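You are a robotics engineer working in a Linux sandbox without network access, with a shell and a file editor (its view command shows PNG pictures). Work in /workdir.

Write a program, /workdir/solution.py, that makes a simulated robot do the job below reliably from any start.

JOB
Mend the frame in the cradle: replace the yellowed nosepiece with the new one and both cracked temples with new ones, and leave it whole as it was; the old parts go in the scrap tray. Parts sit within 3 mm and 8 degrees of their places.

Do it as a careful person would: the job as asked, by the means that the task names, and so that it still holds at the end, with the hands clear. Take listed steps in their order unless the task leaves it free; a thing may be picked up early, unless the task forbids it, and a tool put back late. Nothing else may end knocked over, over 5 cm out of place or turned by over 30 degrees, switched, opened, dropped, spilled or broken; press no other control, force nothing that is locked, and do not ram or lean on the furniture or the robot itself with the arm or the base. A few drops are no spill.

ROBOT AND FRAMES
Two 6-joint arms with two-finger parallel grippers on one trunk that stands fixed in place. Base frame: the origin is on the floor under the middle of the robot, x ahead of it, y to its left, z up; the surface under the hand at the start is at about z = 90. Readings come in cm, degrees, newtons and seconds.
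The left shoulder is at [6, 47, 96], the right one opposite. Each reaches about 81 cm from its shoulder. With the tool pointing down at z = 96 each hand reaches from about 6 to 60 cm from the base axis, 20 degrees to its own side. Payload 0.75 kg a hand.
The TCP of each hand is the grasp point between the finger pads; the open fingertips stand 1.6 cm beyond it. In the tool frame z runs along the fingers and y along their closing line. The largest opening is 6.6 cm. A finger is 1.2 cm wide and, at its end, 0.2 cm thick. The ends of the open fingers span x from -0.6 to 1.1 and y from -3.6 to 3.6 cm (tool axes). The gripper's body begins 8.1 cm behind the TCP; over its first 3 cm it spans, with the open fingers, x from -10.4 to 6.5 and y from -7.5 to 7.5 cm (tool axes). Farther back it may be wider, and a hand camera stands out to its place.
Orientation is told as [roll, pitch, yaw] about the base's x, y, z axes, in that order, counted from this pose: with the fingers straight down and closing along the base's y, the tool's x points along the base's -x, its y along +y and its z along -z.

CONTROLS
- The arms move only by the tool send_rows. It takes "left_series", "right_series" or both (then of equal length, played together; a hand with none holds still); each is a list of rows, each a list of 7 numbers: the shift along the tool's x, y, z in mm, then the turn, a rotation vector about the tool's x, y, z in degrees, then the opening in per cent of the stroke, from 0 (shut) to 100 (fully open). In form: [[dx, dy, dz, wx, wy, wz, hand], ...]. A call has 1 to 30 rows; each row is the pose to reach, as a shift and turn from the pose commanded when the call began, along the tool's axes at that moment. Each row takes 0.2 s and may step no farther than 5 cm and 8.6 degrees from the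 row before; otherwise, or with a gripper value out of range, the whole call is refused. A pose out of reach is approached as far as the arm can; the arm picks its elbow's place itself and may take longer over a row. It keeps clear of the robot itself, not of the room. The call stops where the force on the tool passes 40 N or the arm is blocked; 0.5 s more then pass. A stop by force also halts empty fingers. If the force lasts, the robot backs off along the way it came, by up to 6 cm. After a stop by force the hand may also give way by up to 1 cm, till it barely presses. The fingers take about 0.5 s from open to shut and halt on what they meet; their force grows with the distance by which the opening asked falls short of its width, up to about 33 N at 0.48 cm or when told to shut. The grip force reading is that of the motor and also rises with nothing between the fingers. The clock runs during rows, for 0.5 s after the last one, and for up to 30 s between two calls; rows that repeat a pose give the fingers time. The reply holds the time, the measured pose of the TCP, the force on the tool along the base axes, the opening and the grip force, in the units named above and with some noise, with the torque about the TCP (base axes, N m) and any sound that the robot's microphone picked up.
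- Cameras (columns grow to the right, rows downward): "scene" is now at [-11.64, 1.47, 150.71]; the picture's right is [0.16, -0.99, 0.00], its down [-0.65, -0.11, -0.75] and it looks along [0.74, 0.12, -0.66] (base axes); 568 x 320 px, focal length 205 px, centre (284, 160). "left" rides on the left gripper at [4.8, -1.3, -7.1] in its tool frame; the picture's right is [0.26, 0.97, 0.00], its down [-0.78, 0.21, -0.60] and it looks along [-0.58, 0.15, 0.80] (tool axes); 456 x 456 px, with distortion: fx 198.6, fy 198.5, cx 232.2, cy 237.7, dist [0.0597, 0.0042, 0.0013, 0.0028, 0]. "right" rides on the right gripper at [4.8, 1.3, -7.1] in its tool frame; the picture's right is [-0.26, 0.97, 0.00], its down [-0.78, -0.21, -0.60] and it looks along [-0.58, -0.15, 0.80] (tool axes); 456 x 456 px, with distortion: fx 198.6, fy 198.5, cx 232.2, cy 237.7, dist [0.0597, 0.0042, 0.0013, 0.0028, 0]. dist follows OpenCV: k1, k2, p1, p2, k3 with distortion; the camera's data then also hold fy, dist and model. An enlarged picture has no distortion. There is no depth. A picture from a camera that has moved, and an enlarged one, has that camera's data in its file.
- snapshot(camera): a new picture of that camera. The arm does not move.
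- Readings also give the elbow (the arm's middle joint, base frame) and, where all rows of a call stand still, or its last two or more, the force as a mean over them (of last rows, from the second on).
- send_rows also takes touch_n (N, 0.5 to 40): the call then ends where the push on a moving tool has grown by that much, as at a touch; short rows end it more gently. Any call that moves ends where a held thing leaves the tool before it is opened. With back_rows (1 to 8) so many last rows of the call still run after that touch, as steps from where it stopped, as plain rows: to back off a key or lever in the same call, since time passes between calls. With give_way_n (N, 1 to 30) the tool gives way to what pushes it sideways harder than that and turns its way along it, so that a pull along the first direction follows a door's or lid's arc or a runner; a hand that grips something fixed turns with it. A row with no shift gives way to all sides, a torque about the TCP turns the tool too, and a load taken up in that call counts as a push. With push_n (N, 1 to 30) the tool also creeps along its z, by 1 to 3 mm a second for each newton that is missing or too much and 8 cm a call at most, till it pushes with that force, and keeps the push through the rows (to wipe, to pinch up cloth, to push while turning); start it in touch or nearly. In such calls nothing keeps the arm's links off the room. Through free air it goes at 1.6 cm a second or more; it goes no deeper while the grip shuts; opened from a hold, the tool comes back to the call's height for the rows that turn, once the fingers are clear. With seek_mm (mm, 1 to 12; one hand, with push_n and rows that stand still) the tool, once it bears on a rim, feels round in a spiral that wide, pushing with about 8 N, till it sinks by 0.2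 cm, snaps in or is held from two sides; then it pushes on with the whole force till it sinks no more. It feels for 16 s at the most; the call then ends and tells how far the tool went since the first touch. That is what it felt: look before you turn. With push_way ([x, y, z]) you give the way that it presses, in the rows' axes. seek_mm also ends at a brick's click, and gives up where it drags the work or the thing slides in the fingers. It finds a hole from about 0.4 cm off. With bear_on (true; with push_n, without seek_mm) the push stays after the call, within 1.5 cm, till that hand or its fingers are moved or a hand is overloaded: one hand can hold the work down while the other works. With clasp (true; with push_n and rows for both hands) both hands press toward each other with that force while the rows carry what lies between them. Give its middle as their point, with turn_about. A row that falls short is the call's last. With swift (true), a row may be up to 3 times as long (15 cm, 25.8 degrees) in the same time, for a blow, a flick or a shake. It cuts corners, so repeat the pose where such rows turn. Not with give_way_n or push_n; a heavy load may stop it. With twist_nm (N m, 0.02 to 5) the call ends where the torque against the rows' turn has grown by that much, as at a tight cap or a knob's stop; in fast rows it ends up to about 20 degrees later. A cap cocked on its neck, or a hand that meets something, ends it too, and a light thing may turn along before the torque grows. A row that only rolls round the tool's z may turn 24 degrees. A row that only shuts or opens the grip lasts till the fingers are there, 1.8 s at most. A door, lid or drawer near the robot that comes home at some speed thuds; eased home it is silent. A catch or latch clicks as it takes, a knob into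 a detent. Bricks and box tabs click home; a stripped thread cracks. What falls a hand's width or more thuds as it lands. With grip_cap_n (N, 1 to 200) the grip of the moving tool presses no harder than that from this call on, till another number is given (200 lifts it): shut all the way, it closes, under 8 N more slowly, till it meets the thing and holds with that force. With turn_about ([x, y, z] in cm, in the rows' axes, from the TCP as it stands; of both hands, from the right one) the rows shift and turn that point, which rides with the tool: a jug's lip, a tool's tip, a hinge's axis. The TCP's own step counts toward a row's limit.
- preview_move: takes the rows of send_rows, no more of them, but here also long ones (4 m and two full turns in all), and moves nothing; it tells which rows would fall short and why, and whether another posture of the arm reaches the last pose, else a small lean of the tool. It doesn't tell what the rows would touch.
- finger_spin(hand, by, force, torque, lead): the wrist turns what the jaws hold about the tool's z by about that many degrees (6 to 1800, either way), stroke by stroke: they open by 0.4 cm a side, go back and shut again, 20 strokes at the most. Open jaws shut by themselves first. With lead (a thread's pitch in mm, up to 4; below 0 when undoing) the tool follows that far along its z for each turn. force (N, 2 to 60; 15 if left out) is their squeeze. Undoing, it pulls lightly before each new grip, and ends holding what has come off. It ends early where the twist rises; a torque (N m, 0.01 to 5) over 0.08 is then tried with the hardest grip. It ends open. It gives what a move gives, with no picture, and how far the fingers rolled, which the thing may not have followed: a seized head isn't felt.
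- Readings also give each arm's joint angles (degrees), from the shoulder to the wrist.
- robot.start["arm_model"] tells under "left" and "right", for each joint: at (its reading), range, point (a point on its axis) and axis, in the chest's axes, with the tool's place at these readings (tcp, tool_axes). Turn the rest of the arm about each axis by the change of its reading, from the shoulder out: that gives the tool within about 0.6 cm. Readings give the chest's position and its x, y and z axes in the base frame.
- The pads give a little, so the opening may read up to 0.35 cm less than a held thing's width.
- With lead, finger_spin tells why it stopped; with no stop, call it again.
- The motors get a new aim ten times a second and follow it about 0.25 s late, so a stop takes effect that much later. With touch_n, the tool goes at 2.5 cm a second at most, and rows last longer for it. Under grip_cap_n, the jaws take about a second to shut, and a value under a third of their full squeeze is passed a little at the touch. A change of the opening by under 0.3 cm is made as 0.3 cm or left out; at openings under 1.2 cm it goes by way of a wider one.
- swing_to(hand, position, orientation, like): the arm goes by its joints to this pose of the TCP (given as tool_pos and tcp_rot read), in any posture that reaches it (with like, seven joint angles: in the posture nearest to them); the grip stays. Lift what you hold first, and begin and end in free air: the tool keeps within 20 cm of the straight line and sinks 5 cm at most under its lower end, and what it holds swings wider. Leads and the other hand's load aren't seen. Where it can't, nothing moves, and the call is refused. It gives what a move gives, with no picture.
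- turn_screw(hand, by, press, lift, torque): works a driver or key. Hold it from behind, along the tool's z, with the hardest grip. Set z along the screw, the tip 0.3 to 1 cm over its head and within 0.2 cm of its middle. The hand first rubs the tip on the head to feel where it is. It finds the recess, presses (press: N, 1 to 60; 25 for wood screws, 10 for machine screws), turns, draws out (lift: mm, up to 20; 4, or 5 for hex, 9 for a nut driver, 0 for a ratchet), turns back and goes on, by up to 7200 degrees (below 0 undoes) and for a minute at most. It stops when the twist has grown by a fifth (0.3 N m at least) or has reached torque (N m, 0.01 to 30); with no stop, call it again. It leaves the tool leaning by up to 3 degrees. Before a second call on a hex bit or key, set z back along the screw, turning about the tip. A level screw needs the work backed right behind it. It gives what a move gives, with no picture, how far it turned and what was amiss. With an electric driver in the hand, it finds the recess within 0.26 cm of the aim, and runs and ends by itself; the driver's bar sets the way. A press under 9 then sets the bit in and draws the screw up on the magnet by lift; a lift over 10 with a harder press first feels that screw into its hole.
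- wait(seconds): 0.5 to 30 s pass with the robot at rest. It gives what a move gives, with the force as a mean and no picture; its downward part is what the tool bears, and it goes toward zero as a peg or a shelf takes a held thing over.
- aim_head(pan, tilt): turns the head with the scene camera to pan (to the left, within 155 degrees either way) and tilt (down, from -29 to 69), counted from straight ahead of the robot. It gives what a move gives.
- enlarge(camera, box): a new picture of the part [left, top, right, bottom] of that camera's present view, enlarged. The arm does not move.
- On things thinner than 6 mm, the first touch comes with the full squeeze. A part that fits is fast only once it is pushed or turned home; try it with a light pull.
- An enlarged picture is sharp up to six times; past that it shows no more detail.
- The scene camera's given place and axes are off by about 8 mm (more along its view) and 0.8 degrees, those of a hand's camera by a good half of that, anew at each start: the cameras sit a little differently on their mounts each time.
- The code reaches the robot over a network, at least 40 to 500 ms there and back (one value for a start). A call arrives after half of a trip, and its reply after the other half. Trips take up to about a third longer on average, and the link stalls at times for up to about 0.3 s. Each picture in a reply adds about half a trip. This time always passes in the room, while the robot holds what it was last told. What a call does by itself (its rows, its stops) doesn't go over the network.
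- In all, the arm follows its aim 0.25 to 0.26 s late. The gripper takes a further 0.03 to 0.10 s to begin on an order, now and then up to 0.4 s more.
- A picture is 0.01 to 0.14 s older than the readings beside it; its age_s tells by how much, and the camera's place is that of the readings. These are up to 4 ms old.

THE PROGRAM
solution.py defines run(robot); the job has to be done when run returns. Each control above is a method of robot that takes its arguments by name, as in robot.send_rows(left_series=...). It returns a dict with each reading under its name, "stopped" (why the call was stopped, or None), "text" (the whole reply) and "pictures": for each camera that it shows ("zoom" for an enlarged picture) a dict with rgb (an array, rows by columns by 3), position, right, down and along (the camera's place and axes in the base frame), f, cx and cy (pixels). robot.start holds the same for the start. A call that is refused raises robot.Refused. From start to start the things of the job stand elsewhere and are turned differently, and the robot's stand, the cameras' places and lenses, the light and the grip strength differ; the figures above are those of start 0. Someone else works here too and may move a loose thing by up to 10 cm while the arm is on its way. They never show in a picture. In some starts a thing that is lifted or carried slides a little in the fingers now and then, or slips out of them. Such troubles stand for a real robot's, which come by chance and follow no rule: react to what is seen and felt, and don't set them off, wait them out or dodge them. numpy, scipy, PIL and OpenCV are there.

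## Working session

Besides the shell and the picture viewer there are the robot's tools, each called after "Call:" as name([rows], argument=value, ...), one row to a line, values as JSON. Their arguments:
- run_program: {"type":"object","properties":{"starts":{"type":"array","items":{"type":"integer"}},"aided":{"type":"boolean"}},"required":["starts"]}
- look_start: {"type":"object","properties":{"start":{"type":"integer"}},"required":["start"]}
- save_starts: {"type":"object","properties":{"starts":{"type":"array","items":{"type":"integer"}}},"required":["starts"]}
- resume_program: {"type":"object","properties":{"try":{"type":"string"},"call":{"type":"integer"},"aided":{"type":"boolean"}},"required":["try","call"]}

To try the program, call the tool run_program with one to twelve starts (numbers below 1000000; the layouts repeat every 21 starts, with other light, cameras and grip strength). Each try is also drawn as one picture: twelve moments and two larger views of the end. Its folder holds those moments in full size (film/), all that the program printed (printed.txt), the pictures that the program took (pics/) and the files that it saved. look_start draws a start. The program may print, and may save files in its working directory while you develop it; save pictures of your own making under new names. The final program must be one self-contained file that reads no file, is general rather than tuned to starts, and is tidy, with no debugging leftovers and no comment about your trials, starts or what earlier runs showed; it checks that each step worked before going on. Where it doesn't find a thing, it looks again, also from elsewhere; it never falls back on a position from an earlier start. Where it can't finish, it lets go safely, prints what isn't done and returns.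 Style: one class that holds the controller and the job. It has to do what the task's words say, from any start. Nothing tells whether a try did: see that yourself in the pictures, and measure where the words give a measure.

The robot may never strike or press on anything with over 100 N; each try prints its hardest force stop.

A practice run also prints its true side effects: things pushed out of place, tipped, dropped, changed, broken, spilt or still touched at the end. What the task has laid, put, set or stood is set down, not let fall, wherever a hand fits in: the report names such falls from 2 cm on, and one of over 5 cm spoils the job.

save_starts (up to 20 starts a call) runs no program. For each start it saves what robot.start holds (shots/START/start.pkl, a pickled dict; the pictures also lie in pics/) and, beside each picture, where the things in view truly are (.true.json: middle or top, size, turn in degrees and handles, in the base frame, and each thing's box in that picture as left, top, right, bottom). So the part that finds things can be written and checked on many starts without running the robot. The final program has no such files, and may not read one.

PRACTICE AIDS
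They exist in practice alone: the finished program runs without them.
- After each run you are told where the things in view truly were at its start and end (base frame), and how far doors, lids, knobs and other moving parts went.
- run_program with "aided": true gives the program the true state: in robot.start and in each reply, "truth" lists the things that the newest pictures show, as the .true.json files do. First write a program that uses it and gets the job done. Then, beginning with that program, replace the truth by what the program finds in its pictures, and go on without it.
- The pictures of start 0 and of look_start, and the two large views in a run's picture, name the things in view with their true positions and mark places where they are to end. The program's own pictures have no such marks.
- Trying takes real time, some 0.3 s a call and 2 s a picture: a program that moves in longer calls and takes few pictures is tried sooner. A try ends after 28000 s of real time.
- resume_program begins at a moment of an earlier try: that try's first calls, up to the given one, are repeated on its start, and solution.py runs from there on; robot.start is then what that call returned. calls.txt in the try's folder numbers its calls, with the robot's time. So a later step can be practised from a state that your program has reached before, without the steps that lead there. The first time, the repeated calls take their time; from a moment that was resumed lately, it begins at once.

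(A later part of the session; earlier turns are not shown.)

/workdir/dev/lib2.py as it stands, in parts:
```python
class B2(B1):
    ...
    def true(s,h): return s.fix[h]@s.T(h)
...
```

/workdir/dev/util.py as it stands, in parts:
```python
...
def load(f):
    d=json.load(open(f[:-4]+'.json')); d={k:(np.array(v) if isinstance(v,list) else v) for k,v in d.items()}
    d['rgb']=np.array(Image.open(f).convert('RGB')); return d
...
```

```bash
cd /workdir; cat src/c_vision.py
```

```text
# ------------------------------------------------------------------------------ pictures


def view_of(picture, correction=np.eye(4)):
    """An undistorted picture, rid of its colour cast, with the corrected pose of its camera."""
    axes = np.stack([picture["right"], picture["down"], picture["along"]], 1)
    T = correction @ pose(Rotation.from_matrix(axes).as_matrix(), picture["position"])
    image = cv2.GaussianBlur(picture["rgb"].astype("f4"), (0, 0), 0.8)
    some = image[::4, ::4].reshape(-1, 3)
    grey = some[(some.min(1) > 0.75 * some.max(1)) & (some.min(1) > 70) & (some.max(1) < 245)]
    if len(grey) > 500:
        image *= np.median(grey.mean(1, keepdims=True) / grey, 0)
    return Bag(T=T, image=image, size=np.array(image.shape[1::-1]), f=picture["f"],
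               centre=np.array([picture["cx"], picture["cy"]], float), masks={}, hide=[])


def pixels(view, points):
    local = put(inv(view.T), points)
    return local[..., :2] / np.maximum(local[..., 2:], 0.3) * view.f + view.centre


def rays(view, uv):
    uv = (np.asarray(uv, float) - view.centre) / view.f
    ray = np.concatenate([uv, np.ones(uv.shape[:-1] + (1,))], -1) @ view.T[:3, :3].T
    return ray / length(ray)[..., None]


def on_level(view, uv, z):
    """Where the pixels' rays meet a level plane."""
    ray = rays(view, uv)
    return view.T[:3, 3] + ray * (z - view.T[2, 3]) / ray[..., 2:]


def brighter(view):
    """The brightness of each pixel over that of the bench a few cm round it."""
    grey = np.clip(view.image.min(2), 0, 255).astype("u1")
    window = int(np.clip(3 * view.f / (view.T[2, 3] - BENCH), 5, 120)) * 2 + 1
    return grey / (cv2.medianBlur(grey, window) + 1.0)


def mask(view, colour):
    """How well each pixel has the colour, from 0 to 1."""
    if colour not in view.masks:
        r, g, b = np.moveaxis(view.image, 2, 0)
        most, least = view.image.max(2), view.image.min(2)
        share = {
            "blue": lambda: ((b - np.maximum(r, g)) / (b + 12) - 0.19) / 0.16,
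            "pale blue": lambda: (0.16 - np.abs((b - r) / (b + 12) - 0.24)) / 0.06,
            "green": lambda: ((g - np.maximum(r, b)) / (g + 12) - 0.10) / 0.08,
            "red": lambda: ((r - np.maximum(g, b)) / (r + 12) - 0.30) / 0.15,
            "yellow": lambda: ((np.minimum(r, 1.3 * g) - b) / (r + 12) - 0.45) / 0.15,
            "black": lambda: (75 - most) / 20,
            "white": lambda: np.minimum((brighter(view) - 1.1) / 0.15, (least / (most + 1) - 0.7) / 0.1),
            "not bench": lambda: np.maximum((0.7 - (least + 12) / (most + 12)) / 0.2, (70 - most) / 20),
        }[colour]()
        view.masks[colour] = np.clip(share, 0, 1).astype("f4")
    return view.masks[colour]


def sample(image, uv):
    uv = np.asarray(uv, "f4")
    return cv2.remap(image, uv[..., 0], uv[..., 1], cv2.INTER_LINEAR, borderMode=cv2.BORDER_REPLICATE)


def cover(view, pieces, scale=1):
    """The pixels that convex pieces cover."""
    canvas = np.zeros(np.round(view.size[::-1] * scale).astype(int), "u1")
    for piece in pieces:
        if ((piece - view.T[:3, 3]) @ view.T[:3, 2]).min() > 0.5:
            hull = cv2.convexHull(((pixels(view, piece) + 0.5) * scale - 0.5).astype("f4"))
            cv2.fillConvexPoly(canvas, np.round(hull * 16).astype("i4"), 1, shift=4)
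    return canvas


def outline(view, pieces, hide=(), step=4):
    """Samples along the silhouette: points, their pixels and the outward normals."""
    found = [np.zeros((0, 7))]
    for piece in pieces:
        depth = (piece - view.T[:3, 3]) @ view.T[:3, 2]
        uv = pixels(view, piece)
        if depth.min() < 0.5 or (uv.max(0) < 0).any() or (uv.min(0) > view.size).any():
            continue
        a = cv2.convexHull(uv.astype("f4"), returnPoints=False)[:, 0]
        b = np.roll(a, -1)
        side = length(uv[b] - uv[a]) + 1e-9
        way = np.r_[0, np.cumsum(side)]
        along = np.arange(step / 2, way[-1], step)
        i = np.searchsorted(way, along) - 1
        a, b, t = a[i], b[i], ((along - way[i]) / side[i])[:, None]
        deep = t * depth[a, None] / (t * depth[a, None] + (1 - t) * depth[b, None])
        normal = (uv[b] - uv[a])[:, ::-1] * (1, -1) / side[i, None]
        found.append(np.c_[piece[a] + deep * (piece[b] - piece[a]), uv[a] + t * (uv[b] - uv[a]), normal])
    found = np.concatenate(found)
    found = found[((found[:, 3:5] > 3) & (found[:, 3:5] < view.size - 4)).all(1)]
    u, v = np.round(found[:, 3:5] + 2 * found[:, 5:]).astype(int).T
    covered = cover(view, pieces) | cv2.dilate(cover(view, hide), np.ones((7, 7), "u1"))
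    return np.split(found[covered[v, u] == 0], (3, 5), axis=1)


def nearest_edges(view, uv, normal, reach, colour):
    """Along each normal: the offset of the best edge out of the colour, and its strength."""
    steps = np.arange(-int(reach) - 5, int(reach) + 6.0)
    line = uv[:, None] + steps[:, None] * normal[:, None]
    seen = sample(view.image, line)
    slope = np.zeros(seen.shape[:2])
    slope[:, 1:-1] = length(seen[:, 2:] - seen[:, :-2])
    strength = slope / (slope + 25) * ((line > 0) & (line < view.size - 1)).all(2)
    if colour:
        share = sample(mask(view, colour), line)
        strength[:, 3:-3] *= np.clip(share[:, :-6] - share[:, 6:], 0, 1)
    nearness = np.exp(-0.5 * (steps / max(0.8 * reach, 1.5)) ** 2)
    rows = np.arange(len(uv))
    best = (strength * nearness)[:, 5:-5].argmax(1) + 5
    weight = strength[rows, best]
    best += slope[rows[:, None], best[:, None] + np.arange(-2, 3)].argmax(1) - 2
    around = best[:, None] + np.arange(-2, 3)
    peak = np.maximum(slope[rows[:, None], around] - 0.5 * slope[rows, best, None], 0) + 1e-6
    return (peak * steps[around]).sum(1) / peak.sum(1), np.where(weight > 0.15, weight, 0)


def fit(pieces, T, views, colour, spread, reaches=(16, 10, 6, 4, 3, 3), prior=None, pivot=None):
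    """Move a shape from the pose T until its silhouette lies on the edges in the views.

    Spread tells how far (three shifts, three turns) it may be from the prior pose.  Returns the
    pose, the share and number of silhouette samples matched, and the covariance about the pivot.
    """
    prior = T if prior is None else prior
    pivot = np.concatenate(pieces).mean(0) if pivot is None else pivot
    for reach in reaches:
        middle, terms = put(T, pivot), []
        for view in views:
            points, uv, normal = outline(view, placed(T, pieces), view.hide)
            if len(points):
                local = put(inv(view.T), points)
                across = np.c_[normal, -(normal * local[:, :2]).sum(1) / local[:, 2]]
                gain = view.f / local[:, 2:] * across @ view.T[:3, :3].T
                terms.append(np.c_[gain, np.radians(np.cross(points - middle, gain)),
                                   np.c_[nearest_edges(view, uv, normal, reach, colour)]])
        if not terms:
            return Bag(T=T, share=0, count=0)
        terms = np.concatenate(terms)
        J, offset, weight = terms[:, :6], terms[:, 6], terms[:, 7]
        back = np.r_[put(prior, pivot) - middle, angle(prior @ inv(T))]
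        spring = np.diag((6 + reach ** 2 / 2) / np.square(spread))
        step = np.zeros(6)
        for width in (1, 0.6, 0.4, 0.3, 0.3):
            w = weight / (1 + ((offset - J @ step) / max(0.7, reach * width)) ** 2)
            step = np.linalg.solve(J.T @ (J * w[:, None]) + spring, J.T @ (w * offset) + spring @ back)
        T = shift(middle + step[:3]) @ pose(turn(step[3:])) @ shift(-middle) @ T
    matched = (weight > 0) & (np.abs(offset - J @ step) < 1.5)
    doubt = np.linalg.inv(J[matched].T @ J[matched] / 9 + np.diag(1 / np.square(spread)))
    return Bag(T=T, share=matched.mean(), count=matched.sum(), doubt=doubt)


def slide(pieces, trials, view, colour, reach):
    """Rough search: each trial pose swung about the camera to cover the colour; the best first."""
    scale = 0.35
    border = int(reach * scale) + 1
    field = (mask(view, colour) - 0.25) * (1 - cover(view, view.hide))
    field = np.pad(cv2.resize(field, tuple(np.round(view.size * scale).astype(int)), interpolation=cv2.INTER_AREA), border)
    eye, found = view.T[:3, 3], []
    for T in trials:
        stencil = cover(view, placed(T, pieces), scale).astype("f4")
        _, score, _, at = cv2.minMaxLoc(cv2.matchTemplate(field, stencil, cv2.TM_CCORR))
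        uv = np.clip(pixels(view, put(T, np.concatenate(pieces).mean(0))), 0, view.size)
        swing = turn(np.degrees(np.cross(rays(view, uv), rays(view, uv + (np.array(at) - border) / scale))))
        found.append((score / np.sqrt(stencil.sum() + 1), shift(eye) @ pose(swing) @ shift(-eye) @ T))
    return [T for _, T in sorted(found, key=lambda item: -item[0])]


def near_and_far(view, T, middle, rolls=(-6, -3, 0, 3, 6), scales=(0.9, 0.95, 1, 1.05, 1.1)):
    """Trial poses that are rolled about, and moved along, the line of sight."""
    eye = view.T[:3, 3]
    return [shift(eye + (middle - eye) * far) @ pose(about((middle - eye) / length(middle - eye), roll))
            @ shift(-middle) @ T for roll, far in product(rolls, scales)]


def lying(thing, rest, yaw, point):
    """The pose of a thing that rests on the bench with its middle over the point."""
    T = pose(about(Z, yaw)) @ rest
    return shift(np.r_[(point - put(T, thing.marks.mean(0)))[:2], BENCH]) @ T


def grounded(view, thing, rest, T):
    """The resting pose that looks most like T."""
    middle, spin = thing.marks.mean(0), (T @ inv(rest))[:3, :3]
    point = on_level(view, pixels(view, put(T, middle)), BENCH + put(rest, middle)[2])
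    return lying(thing, rest, heading(spin[:2, 0] + spin[1::-1, 1] * (1, -1)), point)


def match(view, thing, point, reach, height_doubt):
    """The best fit of a thing that lies within reach of a point."""
    edges = None if thing.colour == "white" else thing.colour
    fits = []
    for rest in thing.rests:
        trials = [lying(thing, rest, yaw, point) for yaw in thing.yaws]
        for T in slide(thing.shape, trials, view, thing.colour, reach * view.f / length(point - view.T[:3, 3]))[:5]:
            fits.append(fit(thing.shape, grounded(view, thing, rest, T), [view], edges, (1, 1, height_doubt, 1, 1, 10)))
            fits[-1].rest = rest
    return max(fits, key=lambda seen: seen.share * min(seen.count, 40))


def patches(view, colour):
    """The outlines, at the bench's level, of the patches of a colour that nothing known accounts for."""
    found = (mask(view, colour) > 0.5) & (cv2.dilate(cover(view, view.hide), np.ones((5, 5), "u1")) == 0)
    found = cv2.morphologyEx(found.astype("u1"), cv2.MORPH_CLOSE, np.ones((7, 7), "u1"))
    outlines = cv2.findContours(found, cv2.RETR_EXTERNAL, cv2.CHAIN_APPROX_SIMPLE)[0]
    return [on_level(view, uv[:, 0], BENCH + 0.5) for uv in outlines if (rays(view, uv[:, 0])[:, 2] < -0.2).all()]


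def area(points):
    return cv2.contourArea(cv2.convexHull(points[:, :2].astype("f4")))
```

```bash
cd /workdir; cat src/d_core.py
```

```text
# ------------------------------------------------------------------------------- the job


class Stuck(Exception):
    """A step has failed for good."""


class Mender:
    def __init__(self, robot):
        self.robot = robot
        self.now = dict(robot.start)
        self.lenses = robot.start["pictures"]
        self.left, self.right = self.arms = [arm_model(name) for name in ("left", "right")]
        for arm, other in zip(self.arms, self.arms[::-1]):
            arm.other, arm.believed = other, arm_model(arm.name)
            arm.doubt = np.diag(np.square([1.5, 1, 1.2, 3, 2, 2, 1, 1, 0.3]))   # of errors and shoulder
            arm.checked_at = self.joints(arm)       # joint angles at the last measurement
            arm.mount = np.eye(4)                   # error of the camera's place in the hand
            arm.slack = SLACK.copy()
            arm.lead = np.zeros(6)                  # how far each joint's command is ahead
            arm.opening = STROKE
            arm.load = None                         # the part in the hand
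        self.things = {}                            # boxes to keep clear of, by name
        self.frame = None

    # ---- readings

    def call(self, control, **arguments):
        reply = getattr(self.robot, control)(**arguments)
        self.now.update(reply)
        return reply

    def reading(self, arm):
        R = Rotation.from_euler("xyz", self.now[arm.name + "_tcp_rot"], degrees=True).as_matrix()
        return pose(R @ FINGERS_DOWN, self.now[arm.name + "_tool_pos"])

    def joints(self, arm):
        return joints_for(arm.believed, self.reading(arm))

    def hand(self, arm):
        return hand_at(arm, self.joints(arm))

    def tips(self, arm):
        return put(self.hand(arm), FINGERTIP)

    def gap(self, arm):
        return self.now[arm.name + "_finger_gap"]

    # ---- motion

    def send(self, arm, steps, **options):
        """Rows to poses that are given in the axes of the hand's last command."""
        share = float(100 * arm.opening / STROKE)
        rows = [[*map(float, T[:3, 3] * 10), *map(float, angle(T)), share] for T in steps]
        return self.call("send_rows", **{arm.name + "_series": rows}, **options)

    def command(self, arm, aims, **options):
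        """Command these joint angles, one set to a row."""
        origin = hand_at(arm.believed, self.joints(arm) + arm.lead)
        reply = self.send(arm, inv(origin) @ hand_at(arm.believed, np.array(aims)), **options)
        arm.lead = np.zeros(6) if reply["stopped"] else aims[-1] - self.joints(arm)
        return not reply["stopped"]

    def play(self, arm, path, learn=True, **options):
        """Follow joint angles, commanding each joint ahead by its dead band."""
        for part in np.array_split(path, (len(path) + 29) // 30):
            begin, before = self.joints(arm), arm.lead
            lead, anchor, aims = before, begin, []
            for q in part:
                moves = np.abs(q - anchor) > (0.04, 0.04, 0.05, 0.1, 0.1, 0.1)
                lead = np.where(moves, np.sign(q - anchor) * arm.slack, lead)
                anchor = np.where(moves, q, anchor)
                aims.append(anchor + lead)
            if not self.command(arm, aims, **options):
                return False
            end = self.joints(arm)
            went = (end - begin) * np.sign(lead) > 0.15
            if learn and np.abs(end - begin).max() < 12:
                short = np.clip((anchor - end) * np.sign(lead), -0.5, 0.5)
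                turned = went & (lead * before < -0.8 * arm.slack ** 2)
                arm.slack = np.clip(arm.slack + 0.15 * turned * short, 0.4 * SLACK, 2 * SLACK)
            arm.lead = np.clip(np.where(went, lead * 2, arm.lead), -arm.slack, arm.slack)
        return True

    def line(self, arm, goal, step=1.5, **options):
        """Move straight to a pose."""
        T = self.hand(arm)
        way, swing = goal[:3, 3] - T[:3, 3], angle(goal @ inv(T))
        t = np.linspace(0, 1, int(max(length(way) / step, length(swing) / 4)) + 2)[1:, None]
        poses = pose(turn(t * swing) @ T[:3, :3], T[:3, 3] + t * way)
        return self.play(arm, joints_for(arm, poses), **options)

    def settle(self, arm, goal, within=0.2, tries=4, point=FINGERTIP):
        """Move straight to a pose and correct until a point of the hand is there."""
        for _ in range(tries):
            if not self.line(arm, goal):
                return False
            if length(put(self.hand(arm), point) - put(goal, point)) < within:
                return True
        return False

    def bear(self, arm, goal, point, force, rows=4):
        """Hold a pose and wind the joints up so that a point exerts the force."""
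        q, begin = joints_for(arm, goal), self.joints(arm) + arm.lead
        wind = np.degrees(np.asarray(force) @ levers(arm, q, put(goal, point))[:3]) / STIFFNESS
        rows = max(rows, len(self.between(arm, begin, q + wind)))
        return self.command(arm, np.linspace(begin, q + wind, rows + 1)[1:])

    def fingers(self, arm, opening, **options):
        arm.opening = opening
        return self.send(arm, [np.eye(4)] * 2, **options)

    # ---- keeping clear

    def body(self, arm, opening=None, load=None):
        opening = arm.opening if opening is None else opening
        load = load or arm.load
        boxes = hand_shape(arm, opening) + fingertip_shape(opening)
        return boxes + (placed(load.in_hand, load.bulk) if load else [])

    def bulk(self, arm, T=None, **state):
        forearm, T = links_at(arm, self.joints(arm) if T is None else joints_for(arm, T))
        return placed(T, self.body(arm, **state)) + [put(forearm, FOREARM_SHAPE)]

    def room(self, *without):
        return [box for name, boxes in self.things.items() if name not in without for box in boxes]

    def gaps(self, arm, q, body, room):
        """The clearance of the hand and its forearm at each row of joint angles."""
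        forearm, T = links_at(arm, q)
        axis = put(forearm, np.outer(np.arange(0, FOREARM + 1, 3), Z))
        return np.minimum(clearance(body, T, room), distance(axis, room) - 3.5)

    def between(self, arm, a, b):
        """Joint angles from a to b in steps that make good rows."""
        T = hand_at(arm, np.linspace(a, b, 9))
        way = length(np.diff(T[:, :3, 3], axis=0)).max()
        swing = max(length(angle(U @ inv(V))) for U, V in zip(T[1:], T))
        return np.linspace(a, b, int(8 * max(way / 2.8, swing / 6, np.abs(b - a).max() / 64)) + 2)[1:]

    def route(self, arm, goal, margin, sideways):
        """Joint angles of a way to the goal that keeps the margin, except near its ends."""
        body, room = solid(self.body(arm)), solid(self.room() + self.bulk(arm.other))
        ends = np.array([self.joints(arm), joints_for(arm, goal)])
        poses, tight = hand_at(arm, ends), self.gaps(arm, ends, body, room)
        known = {}

        def free(a, b):
            if (*a, *b) not in known:
                q = np.linspace(a, b, 2 * len(self.between(arm, a, b)) + 1)
                away = length(hand_at(arm, q)[:, None, :3, 3] - poses[:, :3, 3])
                need = np.minimum((tight - 0.2 + 0.04 * margin * away).min(1), margin)
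                known[(*a, *b)] = (self.gaps(arm, q, body, room) >= need).all()
            return known[(*a, *b)]

        stops = []
        for q, T in zip(ends, poses):
            inward = (arm.shoulder - T[:3, 3]) * (1, 1, 0) / length(arm.shoulder - T[:3, 3])
            aside = [0 * Z, 9 * inward] + [sideways * v for v in (X, -X, Y, -Y) if sideways]
            near = np.array([shift(up * Z - back * T[:3, 2] + way) @ T
                             for up, back, way in product((0, 5, 11, 19), (0, 5, 11), aside)])[1:]
            stops.append([q, *joints_for(arm, near[reserve(arm, near) > -3])])
        ways = [np.array([ends[0], a, b, ends[1]]) for a, b in product(*stops)]
        for way in sorted(ways, key=lambda w: length(np.diff(w, axis=0) * (3, 3, 2, 1, 1, 0.5)).sum()):
            if free(*way[:2]) and free(*way[2:]) and free(*way[1:3]):
                return np.concatenate([self.between(arm, a, b) for a, b in zip(way, way[1:])])
        return None

    def travel(self, arm, goal):
        """Go to a pose in free air round everything that is known."""
        for margin, sideways in (3.5, 0), (2.2, 0), (2.2, 4), (1.2, 2):
            path = self.route(arm, goal, margin, sideways)
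            if path is not None:
                if not self.play(arm, path):
                    raise Stuck(f"the {arm.name} arm was stopped on its way")
                return
        raise Stuck(f"the {arm.name} arm has no free way")

    # ---- seeing

    def enlarge(self, camera, uv, border):
        size = np.array(self.lenses[camera]["rgb"].shape[1::-1])
        low, high = np.clip(uv.min(0), 0, size), np.clip(uv.max(0), 0, size)
        half = size / 2 * np.clip(((high - low + 2 * border) / size).max(), 1 / 6, 1)
        middle = np.clip((low + high) / 2, half, size - half)
        box = [int(v) for v in np.r_[middle - half, middle + half]]
        return self.call("enlarge", camera=camera, box=box)["pictures"]["zoom"]

    def look(self, arm, points, border=14):
        """An enlarged picture from a hand's camera that takes in the points."""
        lens, T = self.lenses[arm.name], self.hand(arm)
        local = put(inv(T @ arm.mount @ arm.camera), np.reshape(points, (-1, 3)))
        uv = local[:, :2] / np.maximum(local[:, 2:], 0.5)
        uv = uv * (1 + lens["dist"][0] * np.minimum((uv * uv).sum(1, keepdims=True), 3))
        picture = self.enlarge(arm.name, uv * lens["f"] + (lens["cx"], lens["cy"]), border)
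        view = view_of(picture, T @ arm.mount @ inv(self.reading(arm)))
        view.hide = placed(T, fingertip_shape(self.gap(arm)) + hand_shape(arm, self.gap(arm))[:2])
        view.hide += placed(self.hand(arm.other), fingertip_shape(self.gap(arm.other)) + hand_shape(arm.other, self.gap(arm.other)))
        return view

    def calibrate(self, arm):
        """Measure where the camera sits from the open fingers in its picture."""
        T, shape = self.hand(arm), fingertip_shape(self.gap(arm))
        view = self.look(arm, put(T, [FINGERTIP + 3.3 * Y, FINGERTIP - 3.3 * Y]), 45)
        view.hide, view.T = (), inv(T) @ view.T
        rough = slide(shape, np.eye(4), view, "black", view.f / 5, (0,), np.arange(0.8, 1.21, 0.025))
        seen = fit(shape, shift(put(rough, FINGERTIP) - FINGERTIP), [view], "black",
                   (1, 1, 1, 0.3, 0.3, 0.3), prior=np.eye(4), pivot=view.T[:3, 3])
        if seen.share > 0.5:
            arm.mount = inv(seen.T) @ arm.mount
        return seen.share > 0.5

    def learn(self, arm, true_hand, point, noise):
        """Kalman step for the arm's errors, from its pose as measured against a point of the work."""
        q = self.joints(arm)
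        drift = np.minimum(0.03 + 0.01 * np.abs(q - arm.checked_at).max(), 0.35)
        doubt = arm.doubt + np.diag(np.square([0.3 * drift] + [drift] * 5 + [0.05] * 3))
        H = np.c_[levers(arm, q, point), np.eye(6, 3)]
        noise = noise + np.diag(np.square([0.015, 0.015, 0.015, 0.15, 0.3, 0.15]))
        gain = doubt @ H.T @ np.linalg.inv(H @ doubt @ H.T + noise)
        change = np.zeros(9)
        for _ in range(3):
            move = true_hand @ inv(self.hand(arm))
            step = gain @ (np.r_[put(move, point) - point, angle(move)] + H @ change) - change
            arm.error, arm.shoulder, change = arm.error + step[:6], arm.shoulder + step[6:], change + step
        arm.doubt, arm.checked_at = doubt - gain @ H @ doubt, q

    def in_sight(self, arm, poses, points, screens=None):
        """For each pose of a hand, which of the points its camera sees."""
        camera = arm.mount @ arm.camera
        local = put(inv(poses @ camera), points)
        own = solid(fingertip_shape(arm.opening) + hand_shape(arm, arm.opening)[:3])
        room = solid(self.room("bench", "cradle") + (screens or self.bulk(arm.other)))
        return ((np.abs(local[..., :2]) < 0.98 * local[..., 2:]).all(-1)
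                & ~blocked(camera[:3, 3], put(inv(poses), points), own)
                & ~blocked((poses @ camera)[:, None, :3, 3], points, room))

    def fitted_and_held(self):
        held = [placed(self.hand(arm) @ arm.load.in_hand, arm.load.bulk) for arm in self.arms if arm.load]
        return sum(held + [self.things.get(seat, []) for seat in SEATS], [])

    def locate(self, arm, rough=True):
        """Measure the hand against the frame; returns the corrected view, or None."""
        points = put(self.frame, FRAME_MARKS)
        seen = self.in_sight(arm, self.hand(arm)[None], points)[0]
        points = points[seen] if seen.sum() > 5 else points
        view = self.look(arm, points, 30 if rough else 14)
        screens = view.hide
        view.hide = screens + [put(self.frame, CRADLE_RIDGE)] + self.fitted_and_held()
        T = slide(FRAME, self.frame, view, "blue", view.f / 5) if rough else self.frame
        pivot = put(inv(self.frame), points.mean(0))
        seen = fit(FRAME, T, [view], "blue", (2, 2, 2, 6, 6, 6) if rough else (0.4, 0.4, 0.4, 1, 1, 1), pivot=pivot)
        if seen.share < 0.55 or seen.count < 80:
            return None
        move = self.frame @ inv(seen.T)
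        self.learn(arm, move @ self.hand(arm), points.mean(0), seen.doubt)
        view.T, view.hide = move @ view.T, placed(move, screens)
        return view

    def watching(self, arm, point, R, far):
        """The hand's pose that shows a point from that far, clear of the fingers."""
        ahead = arm.camera[:3, 3] + np.multiply.outer(far, [-0.2, 0.08 * arm.side, 0.976])
        return pose(R, point) @ shift(-ahead)

    def vantages(self, arm, near):
        """Free poses that show much of the frame, those most like the given pose first."""
        back, up, aside, pitch = np.array(list(product((3, 6, 9, 13), (0, 2.5, 6), (0, -4, 4), (0, -15, 15)))).T
        R = near[:3, :3] @ about(Y, pitch)
        poses = pose(R, near[:3, 3] - back[:, None] * R[..., 2] + np.outer(up, Z) + aside[:, None] * R[..., 1])
        gaps = self.free_space(arm, poses, self.body(arm), self.room() + self.bulk(arm.other), ())
        shown = self.in_sight(arm, poses, put(self.frame, FRAME_MARKS)).mean(1)
        merit = (np.minimum(shown, 0.7) + 0.1 * np.minimum(gaps, 3)
                 - 0.008 * length(poses[:, :3, 3] - near[:3, 3]) - 0.004 * np.abs(pitch))
        return poses[[i for i in np.argsort(-merit) if gaps[i] > 1.2]]

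    def take_bearings(self, arm, near):
        """Measure the hand against the frame in a posture like the one it is about to work in."""
        for T in self.vantages(arm, near)[::4][:4]:
            self.travel(arm, T)
            if self.locate(arm):
                return
        raise Stuck(f"the {arm.name} hand's camera doesn't find the frame")
```

```bash
cd /workdir; cat src/e_job.py; cat /tmp/src_old/f_fit.py; cat dev/hooks.py; cat dev/lay.py dev/util.py
```

```text
    # ---- choosing poses

    def free_space(self, arm, poses, body, room, moves=(2.5 * Z,)):
        """The clearance at each pose; -inf where it, or a move from it, is out of reach."""
        gaps = np.full(len(poses), -np.inf)
        if not len(poses):
            return gaps
        spare = np.min([reserve(arm, shift(move) @ poses) for move in (0 * Z, *moves)], 0)
        if (spare > 1).any():
            gaps[spare > 1] = self.gaps(arm, joints_for(arm, poses[spare > 1]), solid(body), solid(room))
        return gaps

    def park(self, arm):
        self.travel(arm, pose(pointing(-45 * arm.side, 10), (26, 38 * arm.side, 118)))

    def clear_at(self, arm, poses, body, near, moves=(2.5 * Z,)):
        """Clearance of poses at which the fingertips come close to the things named by near."""
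        gaps = self.free_space(arm, poses, body, self.room(*near), moves)
        close = [box for name in near for box in self.things.get(name, ())]
        good = gaps > 0
        if good.any():
            gaps[good] = np.minimum(gaps[good], 0.7 + self.free_space(arm, poses[good], body[:7], close, ()))
        return gaps

    def grips(self, arm, part, at, near):
        """For each way to grip the part at that pose: its clearance there and on the way in."""
        poses, body = at @ part.grips, self.body(arm, part.opening)
        return np.minimum(self.clear_at(arm, poses, body, near),
                          self.clear_at(arm, self.stand_off(poses, part), body, near, ()) - 0.3)

    def stand_off(self, T, part):
        return T @ shift(-3.5 * Z)

    def holds(self, arm, part):
        """Poses that press the frame down while the part is pulled, each with its clearance and cost."""
        points = np.array([(x, y * side, LENS_TOP) for x, y, side in product((0.1, 0.7), (2.1, 2.7, 3.3, 4), (1, -1))])
        if part.seat != "nose":
            points = np.r_[points, [NOSE_TOP]]
        seat = SEATS[part.seat][:3, 3]
        ends = np.array([(-1.9, 0), (1.9, 0), (0, -6.7), (0, 6.7)])
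        lever = ((length(ends) ** 2 - ends @ seat[:2]) / (length(ends) ** 2 - points[:, :2] @ ends.T)).max(1)
        points, lever = points[lever < 2.5], lever[lever < 2.5]
        i, yaw, tilt, spin = np.array(list(product(
            range(len(points)), range(-120, 121, 20), range(12, 67, 9), range(0, 360, 30)))).T
        R = pointing(yaw, tilt, spin)
        poses = self.frame @ tips_at(points[i] + np.outer(0.5 * np.abs(R[:, 2, 0]), Z), R)
        gaps, on_nose = np.zeros(len(poses)), points[i, 2] > LENS_TOP
        for which, near in ((on_nose, ("cradle", "bench", "nose")), (~on_nose, ("cradle", "bench"))):
            gaps[which] = self.clear_at(arm, poses[which], self.body(arm, 0), near)
        cost = 1.0 * lever[i] + 0.008 * tilt + 0.05 * np.maximum(12 - reserve(arm, poses), 0)
        return poses, gaps, cost, lever[i]

    def drop_pose(self, arm, part, in_hand):
        """The hand's pose that lays the part lowest in the scrap tray, and the part's height there."""
        load = Bag(in_hand=in_hand, bulk=part.bulk)
        poses = self.tray @ part.lying @ inv(in_hand)
        body = self.body(arm, part.release, load)
        corners = np.concatenate(body)
        poses = shift(np.outer(BENCH + TRAY_FLOOR + 0.4 - put(poses, corners)[..., 2].min(1), Z)) @ poses
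        best = (None, np.inf)
        for lift in (0, 0.7, 1.5):
            T = shift(lift * Z) @ poses
            gaps = self.free_space(arm, T, body, self.room("bench", part.seat), (6 * Z,))
            height = put(T @ in_hand, [part.middle])[:, 0, 2] - BENCH - TRAY_FLOOR
            cost = np.where(gaps > 1, height - 0.5 * np.minimum(gaps, 2.5), np.inf)
            if cost.min() < np.inf:
                return T[cost.argmin()], height[cost.argmin()]
        return best

    def plan_pull(self, part):
        """Which hand pulls the part with which grip, and where the other one holds the frame."""
        at, plans = self.frame @ SEATS[part.seat], []
        for arm in self.arms:
            grip_gaps = self.grips(arm, part, at, (part.seat, "cradle", "bench"))
            merit = np.minimum(grip_gaps, 2) - part.grip_cost
            if grip_gaps.max() < 0.8 or length((self.tray[:3, 3] - arm.shoulder)[:2]) > 78:
                continue
            poses, hold_gaps, hold_cost, lever = self.holds(arm.other, part)
            few = np.argsort(hold_cost - np.minimum(hold_gaps, 2))[:500]
            few = few[hold_gaps[few] > 0.8]
            holder = solid(self.body(arm.other, 0))
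            for i in np.argsort(-merit)[:30] if len(few) else ():
                if grip_gaps[i] > 0.8:
                    T = at @ part.grips[i]
                    sweep = [box for U in (T, shift(3 * Z) @ T, self.stand_off(T, part))
                             for box in self.bulk(arm, U, opening=part.opening)]
                    apart = self.gaps(arm.other, joints_for(arm.other, poses[few]), holder, solid(sweep))
                    tight = np.minimum(np.minimum(0.7 * apart, hold_gaps[few]), min(grip_gaps[i], 2))
                    score = tight - hold_cost[few] - part.grip_cost[i]
                    k = np.where(tight > 0.7, score, -np.inf).argmax()
                    if tight[k] > 0.7:
                        plans.append(Bag(arm=arm, grip=i, hold=poses[few[k]], lever=lever[few[k]],
                                         score=score[k], tight=tight[k]))
        best = None
        for plan in sorted(plans, key=lambda plan: -plan.score):
            if best is None or plan.score > best.score:
                plan.fall = self.drop_pose(plan.arm, part, inv(part.grips[plan.grip]))[1]
                plan.score -= 0.5 * max(plan.fall - 1.5, 0)
                best = plan if plan.fall < 4 and (best is None or plan.score > best.score) else best
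        return best

    # ---- taking the old parts off

    def heard(self, sound):
        return any(sound in line for line in self.now["text"].splitlines() if line.startswith("heard"))

    def touch_down(self, arm, T):
        """Set the shut fingers on the frame."""
        self.fingers(arm, 0)
        self.take_bearings(arm, T)
        self.travel(arm, shift(2 * Z) @ T)
        self.settle(arm, shift(1.6 * Z) @ T, 0.3, 2)
        self.settle(arm, shift(0.7 * Z) @ T, 0.2, 2)
        self.line(arm, shift(-0.8 * Z) @ T, 0.3, learn=False, touch_n=4)
        return self.hand(arm)

    def close_on(self, arm, part, T):
        """Go in along the fingers and grip; tells whether something of the right width is held."""
        self.travel(arm, self.stand_off(T, part))
        self.settle(arm, T @ shift(-2 * Z), 0.25, 2)
        self.settle(arm, T, 0.15, 3)
        self.fingers(arm, 0)
        return self.gap(arm) > 0.15

    def pull(self, part):
        plan = self.plan_pull(part)
        if plan is None:
            raise Stuck("no way to pull")
        arm, holder = plan.arm, plan.arm.other
        T = self.frame @ SEATS[part.seat] @ part.grips[plan.grip]
        self.fingers(arm, part.opening)
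        hold = self.touch_down(holder, plan.hold)
        self.bear(holder, hold, FINGERTIP, -10 * Z)
        self.take_bearings(arm, T)
        self.close_on(arm, part, T)
        T = self.hand(arm)
        part.in_hand = inv(T) @ self.frame @ SEATS[part.seat]
        for force in range(4, 29, 2):
            self.bear(holder, hold, FINGERTIP, -min(plan.lever * force + 5, 32) * Z, 2)
            self.bear(arm, T, part.in_hand[:3, 3], force * Z, 2)
            print(force, self.gap(arm), self.tips(arm) - put(T, FINGERTIP), self.tips(holder) - put(hold, FINGERTIP))
            if self.tips(arm)[2] - put(T, FINGERTIP)[2] > 0.5:
                break
        self.line(arm, shift(3 * Z) @ T, learn=False)
        arm.load = part
        del self.things[part.seat]
        self.bear(holder, hold, FINGERTIP, 0 * Z)
        self.line(holder, shift(2 * Z) @ hold, learn=False)
        return arm

    def discard(self, arm):
        part = arm.load
        T = self.drop_pose(arm, part, part.in_hand)[0]
        self.travel(arm, shift(6 * Z) @ T)
        self.settle(arm, shift(4.5 * Z) @ T, 0.4, 2)
        self.line(arm, T, 0.6, learn=False, touch_n=4)
        self.fingers(arm, part.release)
        arm.load = None
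        self.line(arm, shift(6 * Z) @ T)

    # ---- fitting the new parts

    def lookout(self, arm, T):
        """A pose from which the other hand sees the part go in, across this hand's line of sight."""
        part, other = arm.load, arm.other
        at = T @ part.in_hand
        yaw, tilt, spin, far = grid(range(-140, 141, 15), range(10, 61, 10), (0, -35, 35, 180), (14, 18, 23, 29))
        aim = 0.6 * put(at, part.middle / 3) + 0.4 * put(self.frame, (0, 0, 1.5))
        poses = self.watching(other, aim, pointing(yaw, tilt, spin), far)
        poses = poses[reserve(other, poses) > 2]
        sweep = [box for U in (T, shift(3 * Z) @ T, self.stand_off(T, part)) for box in self.bulk(arm, U)]
        gaps = self.free_space(other, poses, self.body(other, STROKE), self.room() + sweep, ())
        poses, gaps = poses[gaps > 1.5], gaps[gaps > 1.5]
        screens = placed(T, hand_shape(arm, arm.opening) + fingertip_shape(arm.opening))
        frame_seen = self.in_sight(other, poses, put(self.frame, FRAME_MARKS), screens).mean(1)
        part_seen = self.in_sight(other, poses, put(at, part.marks), screens)
        mine, theirs = at[:3, 3] - (T @ arm.camera)[:3, 3], at[:3, 3] - (poses @ other.camera)[:, :3, 3]
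        across = length(np.cross(mine / length(mine), theirs / length(theirs)[:, None]))
        merit = (np.minimum(frame_seen, 0.7) + part_seen.mean(1) + 0.5 * part_seen[:, 0] + 1.5 * across
                 + 0.1 * np.minimum(gaps, 3.5) - 0.03 * length(theirs))
        return poses[np.argsort(-merit)]

    def sight_load(self, arm):
        """Measure the held part against the frame with both cameras."""
        part, views = arm.load, []
        for eye in self.arms:
            whole = self.locate(eye, rough=False) or self.locate(eye)
            if whole:
                views.append(self.look(eye, put(self.hand(arm) @ part.in_hand, part.marks), 12))
                views[-1].T = whole.T
                views[-1].hide = whole.hide + [box for seat in SEATS for box in self.things.get(seat, [])]
        T = self.hand(arm) @ part.in_hand
        spread = (0.3, 0.3, 0.3, 3, 3, 2)
        seen = fit(part.shape[:-1] if part.colour else part.shape, T, views, part.colour, spread, (30, 20, 12, 8, 5), pivot=0 * Z)
        seen = fit(part.shape, seen.T, views, None, spread, (5, 4, 3), prior=T, pivot=0 * Z)
        self.views = views
        if len(views) < 2 or seen.share < 0.4:
            return False
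        part.in_hand = inv(self.hand(arm)) @ seen.T
        return True

    def offset(self, arm):
        """Where the tip of the held part's peg is from the mouth of its socket."""
        part = arm.load
        return put(inv(self.frame @ SEATS[part.seat]) @ self.hand(arm) @ part.in_hand, -part.peg * Z)

    def over_seat(self, arm, height):
        """The hand's pose that holds the peg's tip that high over the socket's mouth."""
        part = arm.load
        return self.frame @ SEATS[part.seat] @ shift((height + part.peg) * Z) @ inv(part.in_hand)


# ---- development hooks
import pickle, json, time
from PIL import Image
np.set_printoptions(precision=2, suppress=True, linewidth=170)
_call = Mender.call
def call(self, control, **a):
    rep = _call(self, control, **a)
    self.ncall = getattr(self, 'ncall', 0) + 1
    if 'pictures' in rep and 'zoom' in rep['pictures']: self.pic = rep['pictures']['zoom']
    for l in rep['text'].split('\n'):
        if control != 'enlarge' and not l.startswith(('time_s', 'left_', 'right_', 'chest', 'head pan')) and 'joints allow' not in l and 'stops so far' not in l: print('   >>', self.ncall, l[:230])
    return rep
Mender.call = call
_fit = fit
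def fit(*a, **k):
    r = _fit(*a, **k); fit.last = (round(float(r.share), 2), int(r.count)); return r
def truth(self, name): return [t for t in self.now.get('truth', []) if name in t['name'] and 'centre' in t]
def draw(view, pieces, im=None, col=(255, 0, 0)):
    im = np.clip(view.image, 0, 255).astype('u1') if im is None else im
    for u in outline(view, pieces, getattr(view, 'hide', ()), 3)[1]: im[int(round(u[1])), int(round(u[0]))] = col
    return im
def setup(m, x, y, news):
    m.frame = shift((x, y, 90)); m.things['bench'] = [span(26, 90, y - 60, y + 70, 80, 90)]
    m.things['back'] = [span(x + 13, x + 40, y - 30, y + 50, 90, 95), span(x + 24, x + 40, y - 30, y + 50, 90, 118)]
    m.things['cradle'] = placed(m.frame, CRADLE_BULK); m.things['tray'] = placed(m.frame @ shift((-.5, 18.5, 0)), TRAY_BULK)
    for s in ('left', 'right'): m.things[s] = placed(m.frame @ SEATS[s], TEMPLE_BULK)
    m.things['nose'] = placed(m.frame @ SEATS['nose'], NOSE_BULK)
    m.spares = [pose(about(Z, yaw + 90), (a, b, 91.6)) @ shift((1.15, 0, 0)) for a, b, yaw in news]
    for i, T in enumerate(m.spares): m.things[f'spare{i}'] = placed(T, TEMPLE_BULK + [span(-.8, .8, -.6, .6, -1.6, 1.8)])
    m.tray = m.frame @ shift((-.5, 18.5, 0))
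def describe(T):
    z = T[:3, 2]; yaw = heading(z); tilt = 180 - lean(T); M = pointing(yaw, tilt).T @ T[:3, :3]
    return '(%.1f %.1f %.1f | %.0f %.0f %.0f)' % (*put(T, FINGERTIP), yaw, tilt, heading(M[:, 0]))
import base64, zlib, copy
STATES = {}
def mark(m, name):
    """keep the controller's state for a later resume"""
    d = {k: v for k, v in m.__dict__.items() if k not in ('robot', 'now', 'pic', 'lenses')}
    d['lenses'] = {k: {**p, 'rgb': np.zeros(p['rgb'].shape[:2] + (0,), 'u1')} for k, p in m.lenses.items()}
    STATES[name] = base64.b64encode(zlib.compress(pickle.dumps(d))).decode()
    json.dump(STATES, open('states.json', 'w')); print('MARK', name, 'call', m.ncall, 't', m.now['time_s'])
def resume(robot):
    m = Mender.__new__(Mender); m.__dict__.update(pickle.loads(zlib.decompress(base64.b64decode(STATE))))
    m.robot, m.now = robot, dict(robot.start); return m
LOG = []
def shot(m, arm, tag, *sets, border=10):
    g = []
    for pts in sets:
        v = m.look(arm, pts, border); g.append(dict(pic=m.pic, T=v.T, hide=v.hide + m.bulk(arm.other)[:-1]))
    LOG.append(dict(tag=tag, arm=arm.name, views=g, hand=m.hand(arm), q=m.joints(arm), mount=arm.mount, gap=m.gap(arm))); pickle.dump(LOG, open('log.pkl', 'wb'))
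def tour(m, arm, tag, point, poses, *sets):
    for yaw, tilt, spin, far in poses:
        T = m.watching(arm, np.array(point, float), pointing(yaw, tilt, spin), far)
        g = m.free_space(arm, T[None], m.body(arm), m.room() + m.bulk(arm.other), ())[0]
        if g < 1.2: print('skip', tag, yaw, tilt, spin, far, round(g, 1)); continue
        try: m.travel(arm, T)
        except Stuck as e: print(e); continue
        shot(m, arm, tag, *sets)
import traceback
_init = Mender.__init__
def init(self, robot): _init(self, robot); self.ncall = 0; CUR.append(self)
Mender.__init__ = init; CUR = []
_resume = resume
def resume(robot): CUR.append(_resume(robot)); return CUR[-1]
def run(robot):
    try: test(robot)
    except Exception:
        print(traceback.format_exc()[-900:])
    m = CUR[-1]; mark(m, 'end'); pickle.dump({k: v for k, v in m.now.items() if k != 'pictures'}, open('now.pkl', 'wb'))
def rel(m, arm):
    T = inv(m.frame @ SEATS[arm.load.seat]) @ m.hand(arm) @ arm.load.in_hand
    return '%s %s' % (m.offset(arm), angle(T).round(1))
def show(m, arm, name):
    P = placed(m.hand(arm) @ arm.load.in_hand, arm.load.shape)
    Image.fromarray(np.concatenate([draw(v, placed(m.frame, FRAME), draw(v, P, None, (255, 255, 0))) for v in m.views], 1)).save(name + '.png')
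_command = Mender.command; VERB = [0]
def command(self, arm, aims, **o):
    q0, l0 = self.joints(arm), arm.lead.copy(); r = _command(self, arm, aims, **o)
    if VERB[0]: print('     cmd', aims[-1] - q0 - l0, 'moved', self.joints(arm) - q0, 'lead', arm.lead)
    return r
Mender.command = command
import sys,json,glob; sys.path.insert(0,'/workdir/dev')
from S import *
def things(s):
    T={}
    for f in glob.glob(f'/workdir/shots/{s}/pics/*.true.json'):
        for t in json.load(open(f))['things']:
            if 'centre' in t and not any(u['centre']==t['centre'] for u in T.get(t['name'],[])): T.setdefault(t['name'],[]).append(t)
    return T
def mender(s):
    T=things(s); m=Mender(Bag(start=pickle.load(open(f'/workdir/shots/{s}/start.pkl','rb'))))
    setup(m,*T['glasses front'][0]['centre'][:2],[(*t['centre'][:2],t['yaw']) for t in T['new temple']]); m.T=T
    return m
import S
def ended(run,name='end'):
    d=glob.glob(f'/workdir/runs/{run}*')[0]; S.STATE=json.load(open(d+'/states.json'))[name]
    return S.resume(Bag(start=pickle.load(open(d+'/now.pkl','rb'))))
import json,numpy as np,cv2,pickle,sys
from PIL import Image
sys.path.insert(0,'/workdir/dev')
from mont import mont
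def load(f):
    d=json.load(open(f[:-4]+'.json')); d={k:(np.array(v) if isinstance(v,list) else v) for k,v in d.items()}
    d['rgb']=np.array(Image.open(f).convert('RGB')); return d
def rect(z,x0,x1,y0,y1,h,s=60,grid=1):
    uu,vv=np.meshgrid(np.arange(int((y1-y0)*s)),np.arange(int((x1-x0)*s)))
    P=np.stack([x1-vv/s,y1-uu/s,np.full(uu.shape,h)],-1); d=P-z['position']; dz=d@z['along']
    im=cv2.remap(z['rgb'],(z['cx']+z['f']*(d@z['right'])/dz).astype('f4'),(z['cy']+z['f']*(d@z['down'])/dz).astype('f4'),cv2.INTER_CUBIC)
    for x in np.arange(np.ceil(x0),x1,grid):
        v=int((x1-x)*s); cv2.line(im,(0,v),(im.shape[1],v),(0,255,0),1); cv2.putText(im,'%g'%x,(2,v-2),0,.4,(255,0,0))
    for y in np.arange(np.ceil(y0),y1,grid):
        u=int((y1-y)*s); cv2.line(im,(u,0),(u,im.shape[0]),(0,255,0),1); cv2.putText(im,'%g'%y,(u+2,12),0,.4,(255,0,0))
    return Image.fromarray(im)
def undist(p,box=None,n=456):
    """emulate enlarge on a full picture"""
    K=np.array([[p['f'],0,p['cx']],[0,p.get('fy',p['f']),p['cy']],[0,0,1]]); h,w=p['rgb'].shape[:2]
    l,t,r,b=box or (0,0,w,h); k=w/(r-l); K2=np.array([[p['f']*k,0,(p['cx']-l)*k],[0,p['f']*k,(p['cy']-t)*k],[0,0,1]])
    m=cv2.initUndistortRectifyMap(K,np.array(p.get('dist',[0.]*5),float),None,K2,(w,h),cv2.CV_32FC1)
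    return {**p,'rgb':cv2.remap(p['rgb'],*m,cv2.INTER_CUBIC),'f':K2[0,0],'cx':K2[0,2],'cy':K2[1,2]}
```

View /workdir/start0/pics/000_scene.png

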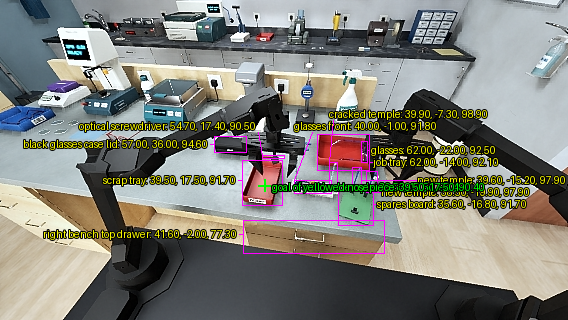

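```bash
cd /workdir; python3 -c "
import json,glob
T={}
for f in glob.glob('shots/0/pics/*.true.json'):
    for t in json.load(open(f))['things']:
        T[(t['name'],str(t.get('centre')))]=t
for k,t in T.items(): print({a:b for a,b in t.items() if a!='box'})
"; ls runs/021_start0 runs/021_start0/pics | head -60; sed -n '/^def test/,$p' runs/021_start0/solution.py; cat dev/mont.py; cat dev/summ.py
```

```text
{'name': 'glasses front', 'centre': [40.0, -1.0, 91.8], 'size': [13.6, 4.3, 1.3], 'yaw': -90.0, 'tilt': 0, 'foot_top_z': [91.2, 92.5]}
{'name': 'new nosepiece', 'centre': [49.3, -25.4, 90.6], 'size': [2.4, 2.1, 1.6], 'yaw': 81.0, 'tilt': 20, 'foot_top_z': [89.4, 91.7]}
{'name': 'new temple', 'centre': [39.6, -15.2, 97.9], 'size': [0.4, 3.0, 13.9], 'yaw': -103.0, 'tilt': 0, 'foot_top_z': [91.0, 104.9]}
{'name': 'new temple', 'centre': [38.5, -19.9, 97.9], 'size': [0.4, 3.0, 13.9], 'yaw': -103.0, 'tilt': 0, 'foot_top_z': [91.0, 104.9]}
{'name': 'cracked temple', 'centre': [39.9, 5.4, 98.9], 'size': [0.4, 3.0, 13.9], 'yaw': -90.0, 'tilt': 0, 'foot_top_z': [91.9, 105.8]}
{'name': 'cracked temple', 'centre': [39.9, -7.3, 98.9], 'size': [0.4, 3.0, 13.9], 'yaw': -90.0, 'tilt': 0, 'foot_top_z': [91.9, 105.8]}
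{'name': 'scrap tray', 'top': [39.5, 17.5, 90.4], 'size': [10.4, 18.4], 'yaw': -90.0}
{'name': 'spares board', 'centre': [35.6, -16.8, 91.7], 'size': [10.0, 14.0, 3.4], 'yaw': -103.0, 'tilt': 0, 'foot_top_z': [90.0, 93.4]}
{'name': 'scrap tray', 'centre': [39.5, 17.5, 91.7], 'size': [11.0, 19.0, 3.5], 'yaw': -90.0, 'tilt': 0, 'foot_top_z': [90.0, 93.5]}
{'name': 'blue round glasses left temple', 'centre': [55.4, -14.5, 92.9], 'handles': [[55.3, -15.0, 93.4]], 'moves': 'turns', 'axis': [0.0, 0.0, -1.0], 'pivot': [55.4, -21.6, 92.5], 'now': 0.0, 'shut_open': [85.0, 0.0]}
{'name': 'optical screwdriver', 'centre': [54.7, 17.4, 90.5], 'size': [10.8, 1.2, 1.4], 'yaw': -84.0, 'tilt': 30, 'foot_top_z': [89.6, 91.5]}
{'name': 'glasses', 'centre': [62.0, -22.0, 92.5], 'size': [11.9, 0.6, 4.1], 'yaw': 0.0, 'tilt': 0, 'foot_top_z': [90.4, 94.5]}
{'name': 'job tray', 'centre': [62.0, -14.0, 92.1], 'size': [17.0, 24.0, 4.2], 'yaw': 0.0, 'tilt': 0, 'foot_top_z': [90.0, 94.2]}
{'name': 'right bench top drawer', 'centre': [41.6, -2.0, 77.3], 'handles': [[25.2, -2.0, 79.1]], 'moves': 'slides', 'axis': [-1.0, 0.0, 0.0], 'now': -0.0, 'shut_open': [0.0, 29.0]}
{'name': 'black glasses case lid', 'centre': [57.0, 36.0, 94.6], 'handles': [[53.3, 36.0, 93.1]], 'moves': 'turns', 'axis': [0.0, 1.0, 0.0], 'pivot': [60.4, 36.0, 92.8], 'now': -0.0, 'shut_open': [0.0, 105.0]}
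{'name': 'blue round glasses right temple', 'centre': [68.6, -14.5, 92.9], 'handles': [[68.7, -15.0, 93.4]], 'moves': 'turns', 'axis': [0.0, 0.0, 1.0], 'pivot': [68.6, -21.6, 92.5], 'now': 0.0, 'shut_open': [85.0, 0.0]}
runs/021_start0:
calls.txt
film
film.png
now.pkl
pics
printed.txt
solution.py
states.json

runs/021_start0/pics:
231_zoom.json
231_zoom.png
232_zoom.json
232_zoom.png
233_zoom.json
233_zoom.png
234_zoom.json
234_zoom.png
236_zoom.json
236_zoom.png
237_zoom.json
237_zoom.png
238_zoom.json
238_zoom.png
239_zoom.json
239_zoom.png
241_zoom.json
241_zoom.png
242_zoom.json
242_zoom.png
244_zoom.json
244_zoom.png
245_zoom.json
245_zoom.png
247_zoom.json
247_zoom.png
248_zoom.json
248_zoom.png
249_zoom.json
249_zoom.png
250_zoom.json
250_zoom.png
def test(robot):
    m=resume(robot); a=m.right; h=m.left; ih=a.load.in_hand; a.load=p=temple_part('left'); p.in_hand=ih
    T=m.over_seat(a,0); L=m.lookout(a,T)
    m.travel(a,m.over_seat(a,2.5)); m.travel(h,L[0]); VERB[0]=1; print(a.slack,m.joints(a)); print(joints_for(a,m.over_seat(a,0))-joints_for(a,m.over_seat(a,1)))
    for k,z in enumerate((1.6,.8,.3)):
        m.line(a,m.over_seat(a,z)); print(z,'arrived',rel(m,a)); q=m.joints(a); print('  ',m.sight_load(a),fit.last,rel(m,a),m.joints(a)-q)
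    m.line(a,m.over_seat(a,-.4),.2,learn=False); print('down',rel(m,a));q=m.joints(a); print('  ',m.sight_load(a),fit.last,rel(m,a),m.joints(a)-q)
    T=m.over_seat(a,-p.peg)
    for f in range(2,30,3):
        m.bear(a,T,p.in_hand[:3,3],-f*Z,2); print(f,rel(m,a),m.now['right_ft_force'])
        if m.heard('snap'): break
    m.bear(a,m.hand(a),p.in_hand[:3,3],0*Z,2); m.fingers(a,2.2); T=m.hand(a); a.load=None
    m.line(a,m.stand_off(T,p))
import sys
from PIL import Image, ImageDraw
def mont(files,out,cols=3,scale=1.0,labels=None):
    ims=[Image.open(f).convert('RGB') if isinstance(f,str) else f for f in files]
    ims=[i.resize((int(i.width*scale),int(i.height*scale)),Image.LANCZOS) for i in ims]
    w=max(i.width for i in ims);h=max(i.height for i in ims)
    rows=(len(ims)+cols-1)//cols
    M=Image.new('RGB',(w*cols,h*rows))
    for k,i in enumerate(ims):
        M.paste(i,((k%cols)*w,(k//cols)*h))
        l=labels[k] if labels else (files[k] if isinstance(files[k],str) else '')
        ImageDraw.Draw(M).text(((k%cols)*w+3,(k//cols)*h+3),l[-40:],fill=(255,255,0))
    M.save(out)
if __name__=='__main__':
    mont(sys.argv[4:],sys.argv[1],int(sys.argv[2]),float(sys.argv[3]))
import json,pickle,glob,sys
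import numpy as np
for s in range(21):
    try: d=pickle.load(open(f'shots/{s}/start.pkl','rb'))
    except: continue
    things={}
    seen=[]
    for c in ['scene','left','right']:
        for t in json.load(open(f'shots/{s}/pics/000_{c}.true.json'))['things']:
            k=(t['name'],tuple(t.get('centre',[])))
            if k in seen or 'centre' not in t: continue
            seen.append(k)
            things.setdefault(t['name'],[]).append(t)
    print('--',s,d['left_tool_pos'],d['right_tool_pos'],d['chest position'] if 'chest position' in d else '')
    for n in ['glasses front','cracked temple','yellowed nosepiece','spares board','new temple','new nosepiece','scrap tray']:
        for t in things.get(n,[]):
            print('   ',n,t['centre'],t['size'],t['yaw'],t['tilt'])
    print('    others',[n for n in things if n not in ['glasses front','cracked temple','yellowed nosepiece','spares board','new temple','new nosepiece','scrap tray']])
d=pickle.load(open('shots/0/start.pkl','rb'))
for k,v in d.items():
    if k!='pictures': print(k,v)
print({k:{a:b for a,b in v.items() if a!='rgb'} for k,v in d['pictures'].items()})
```

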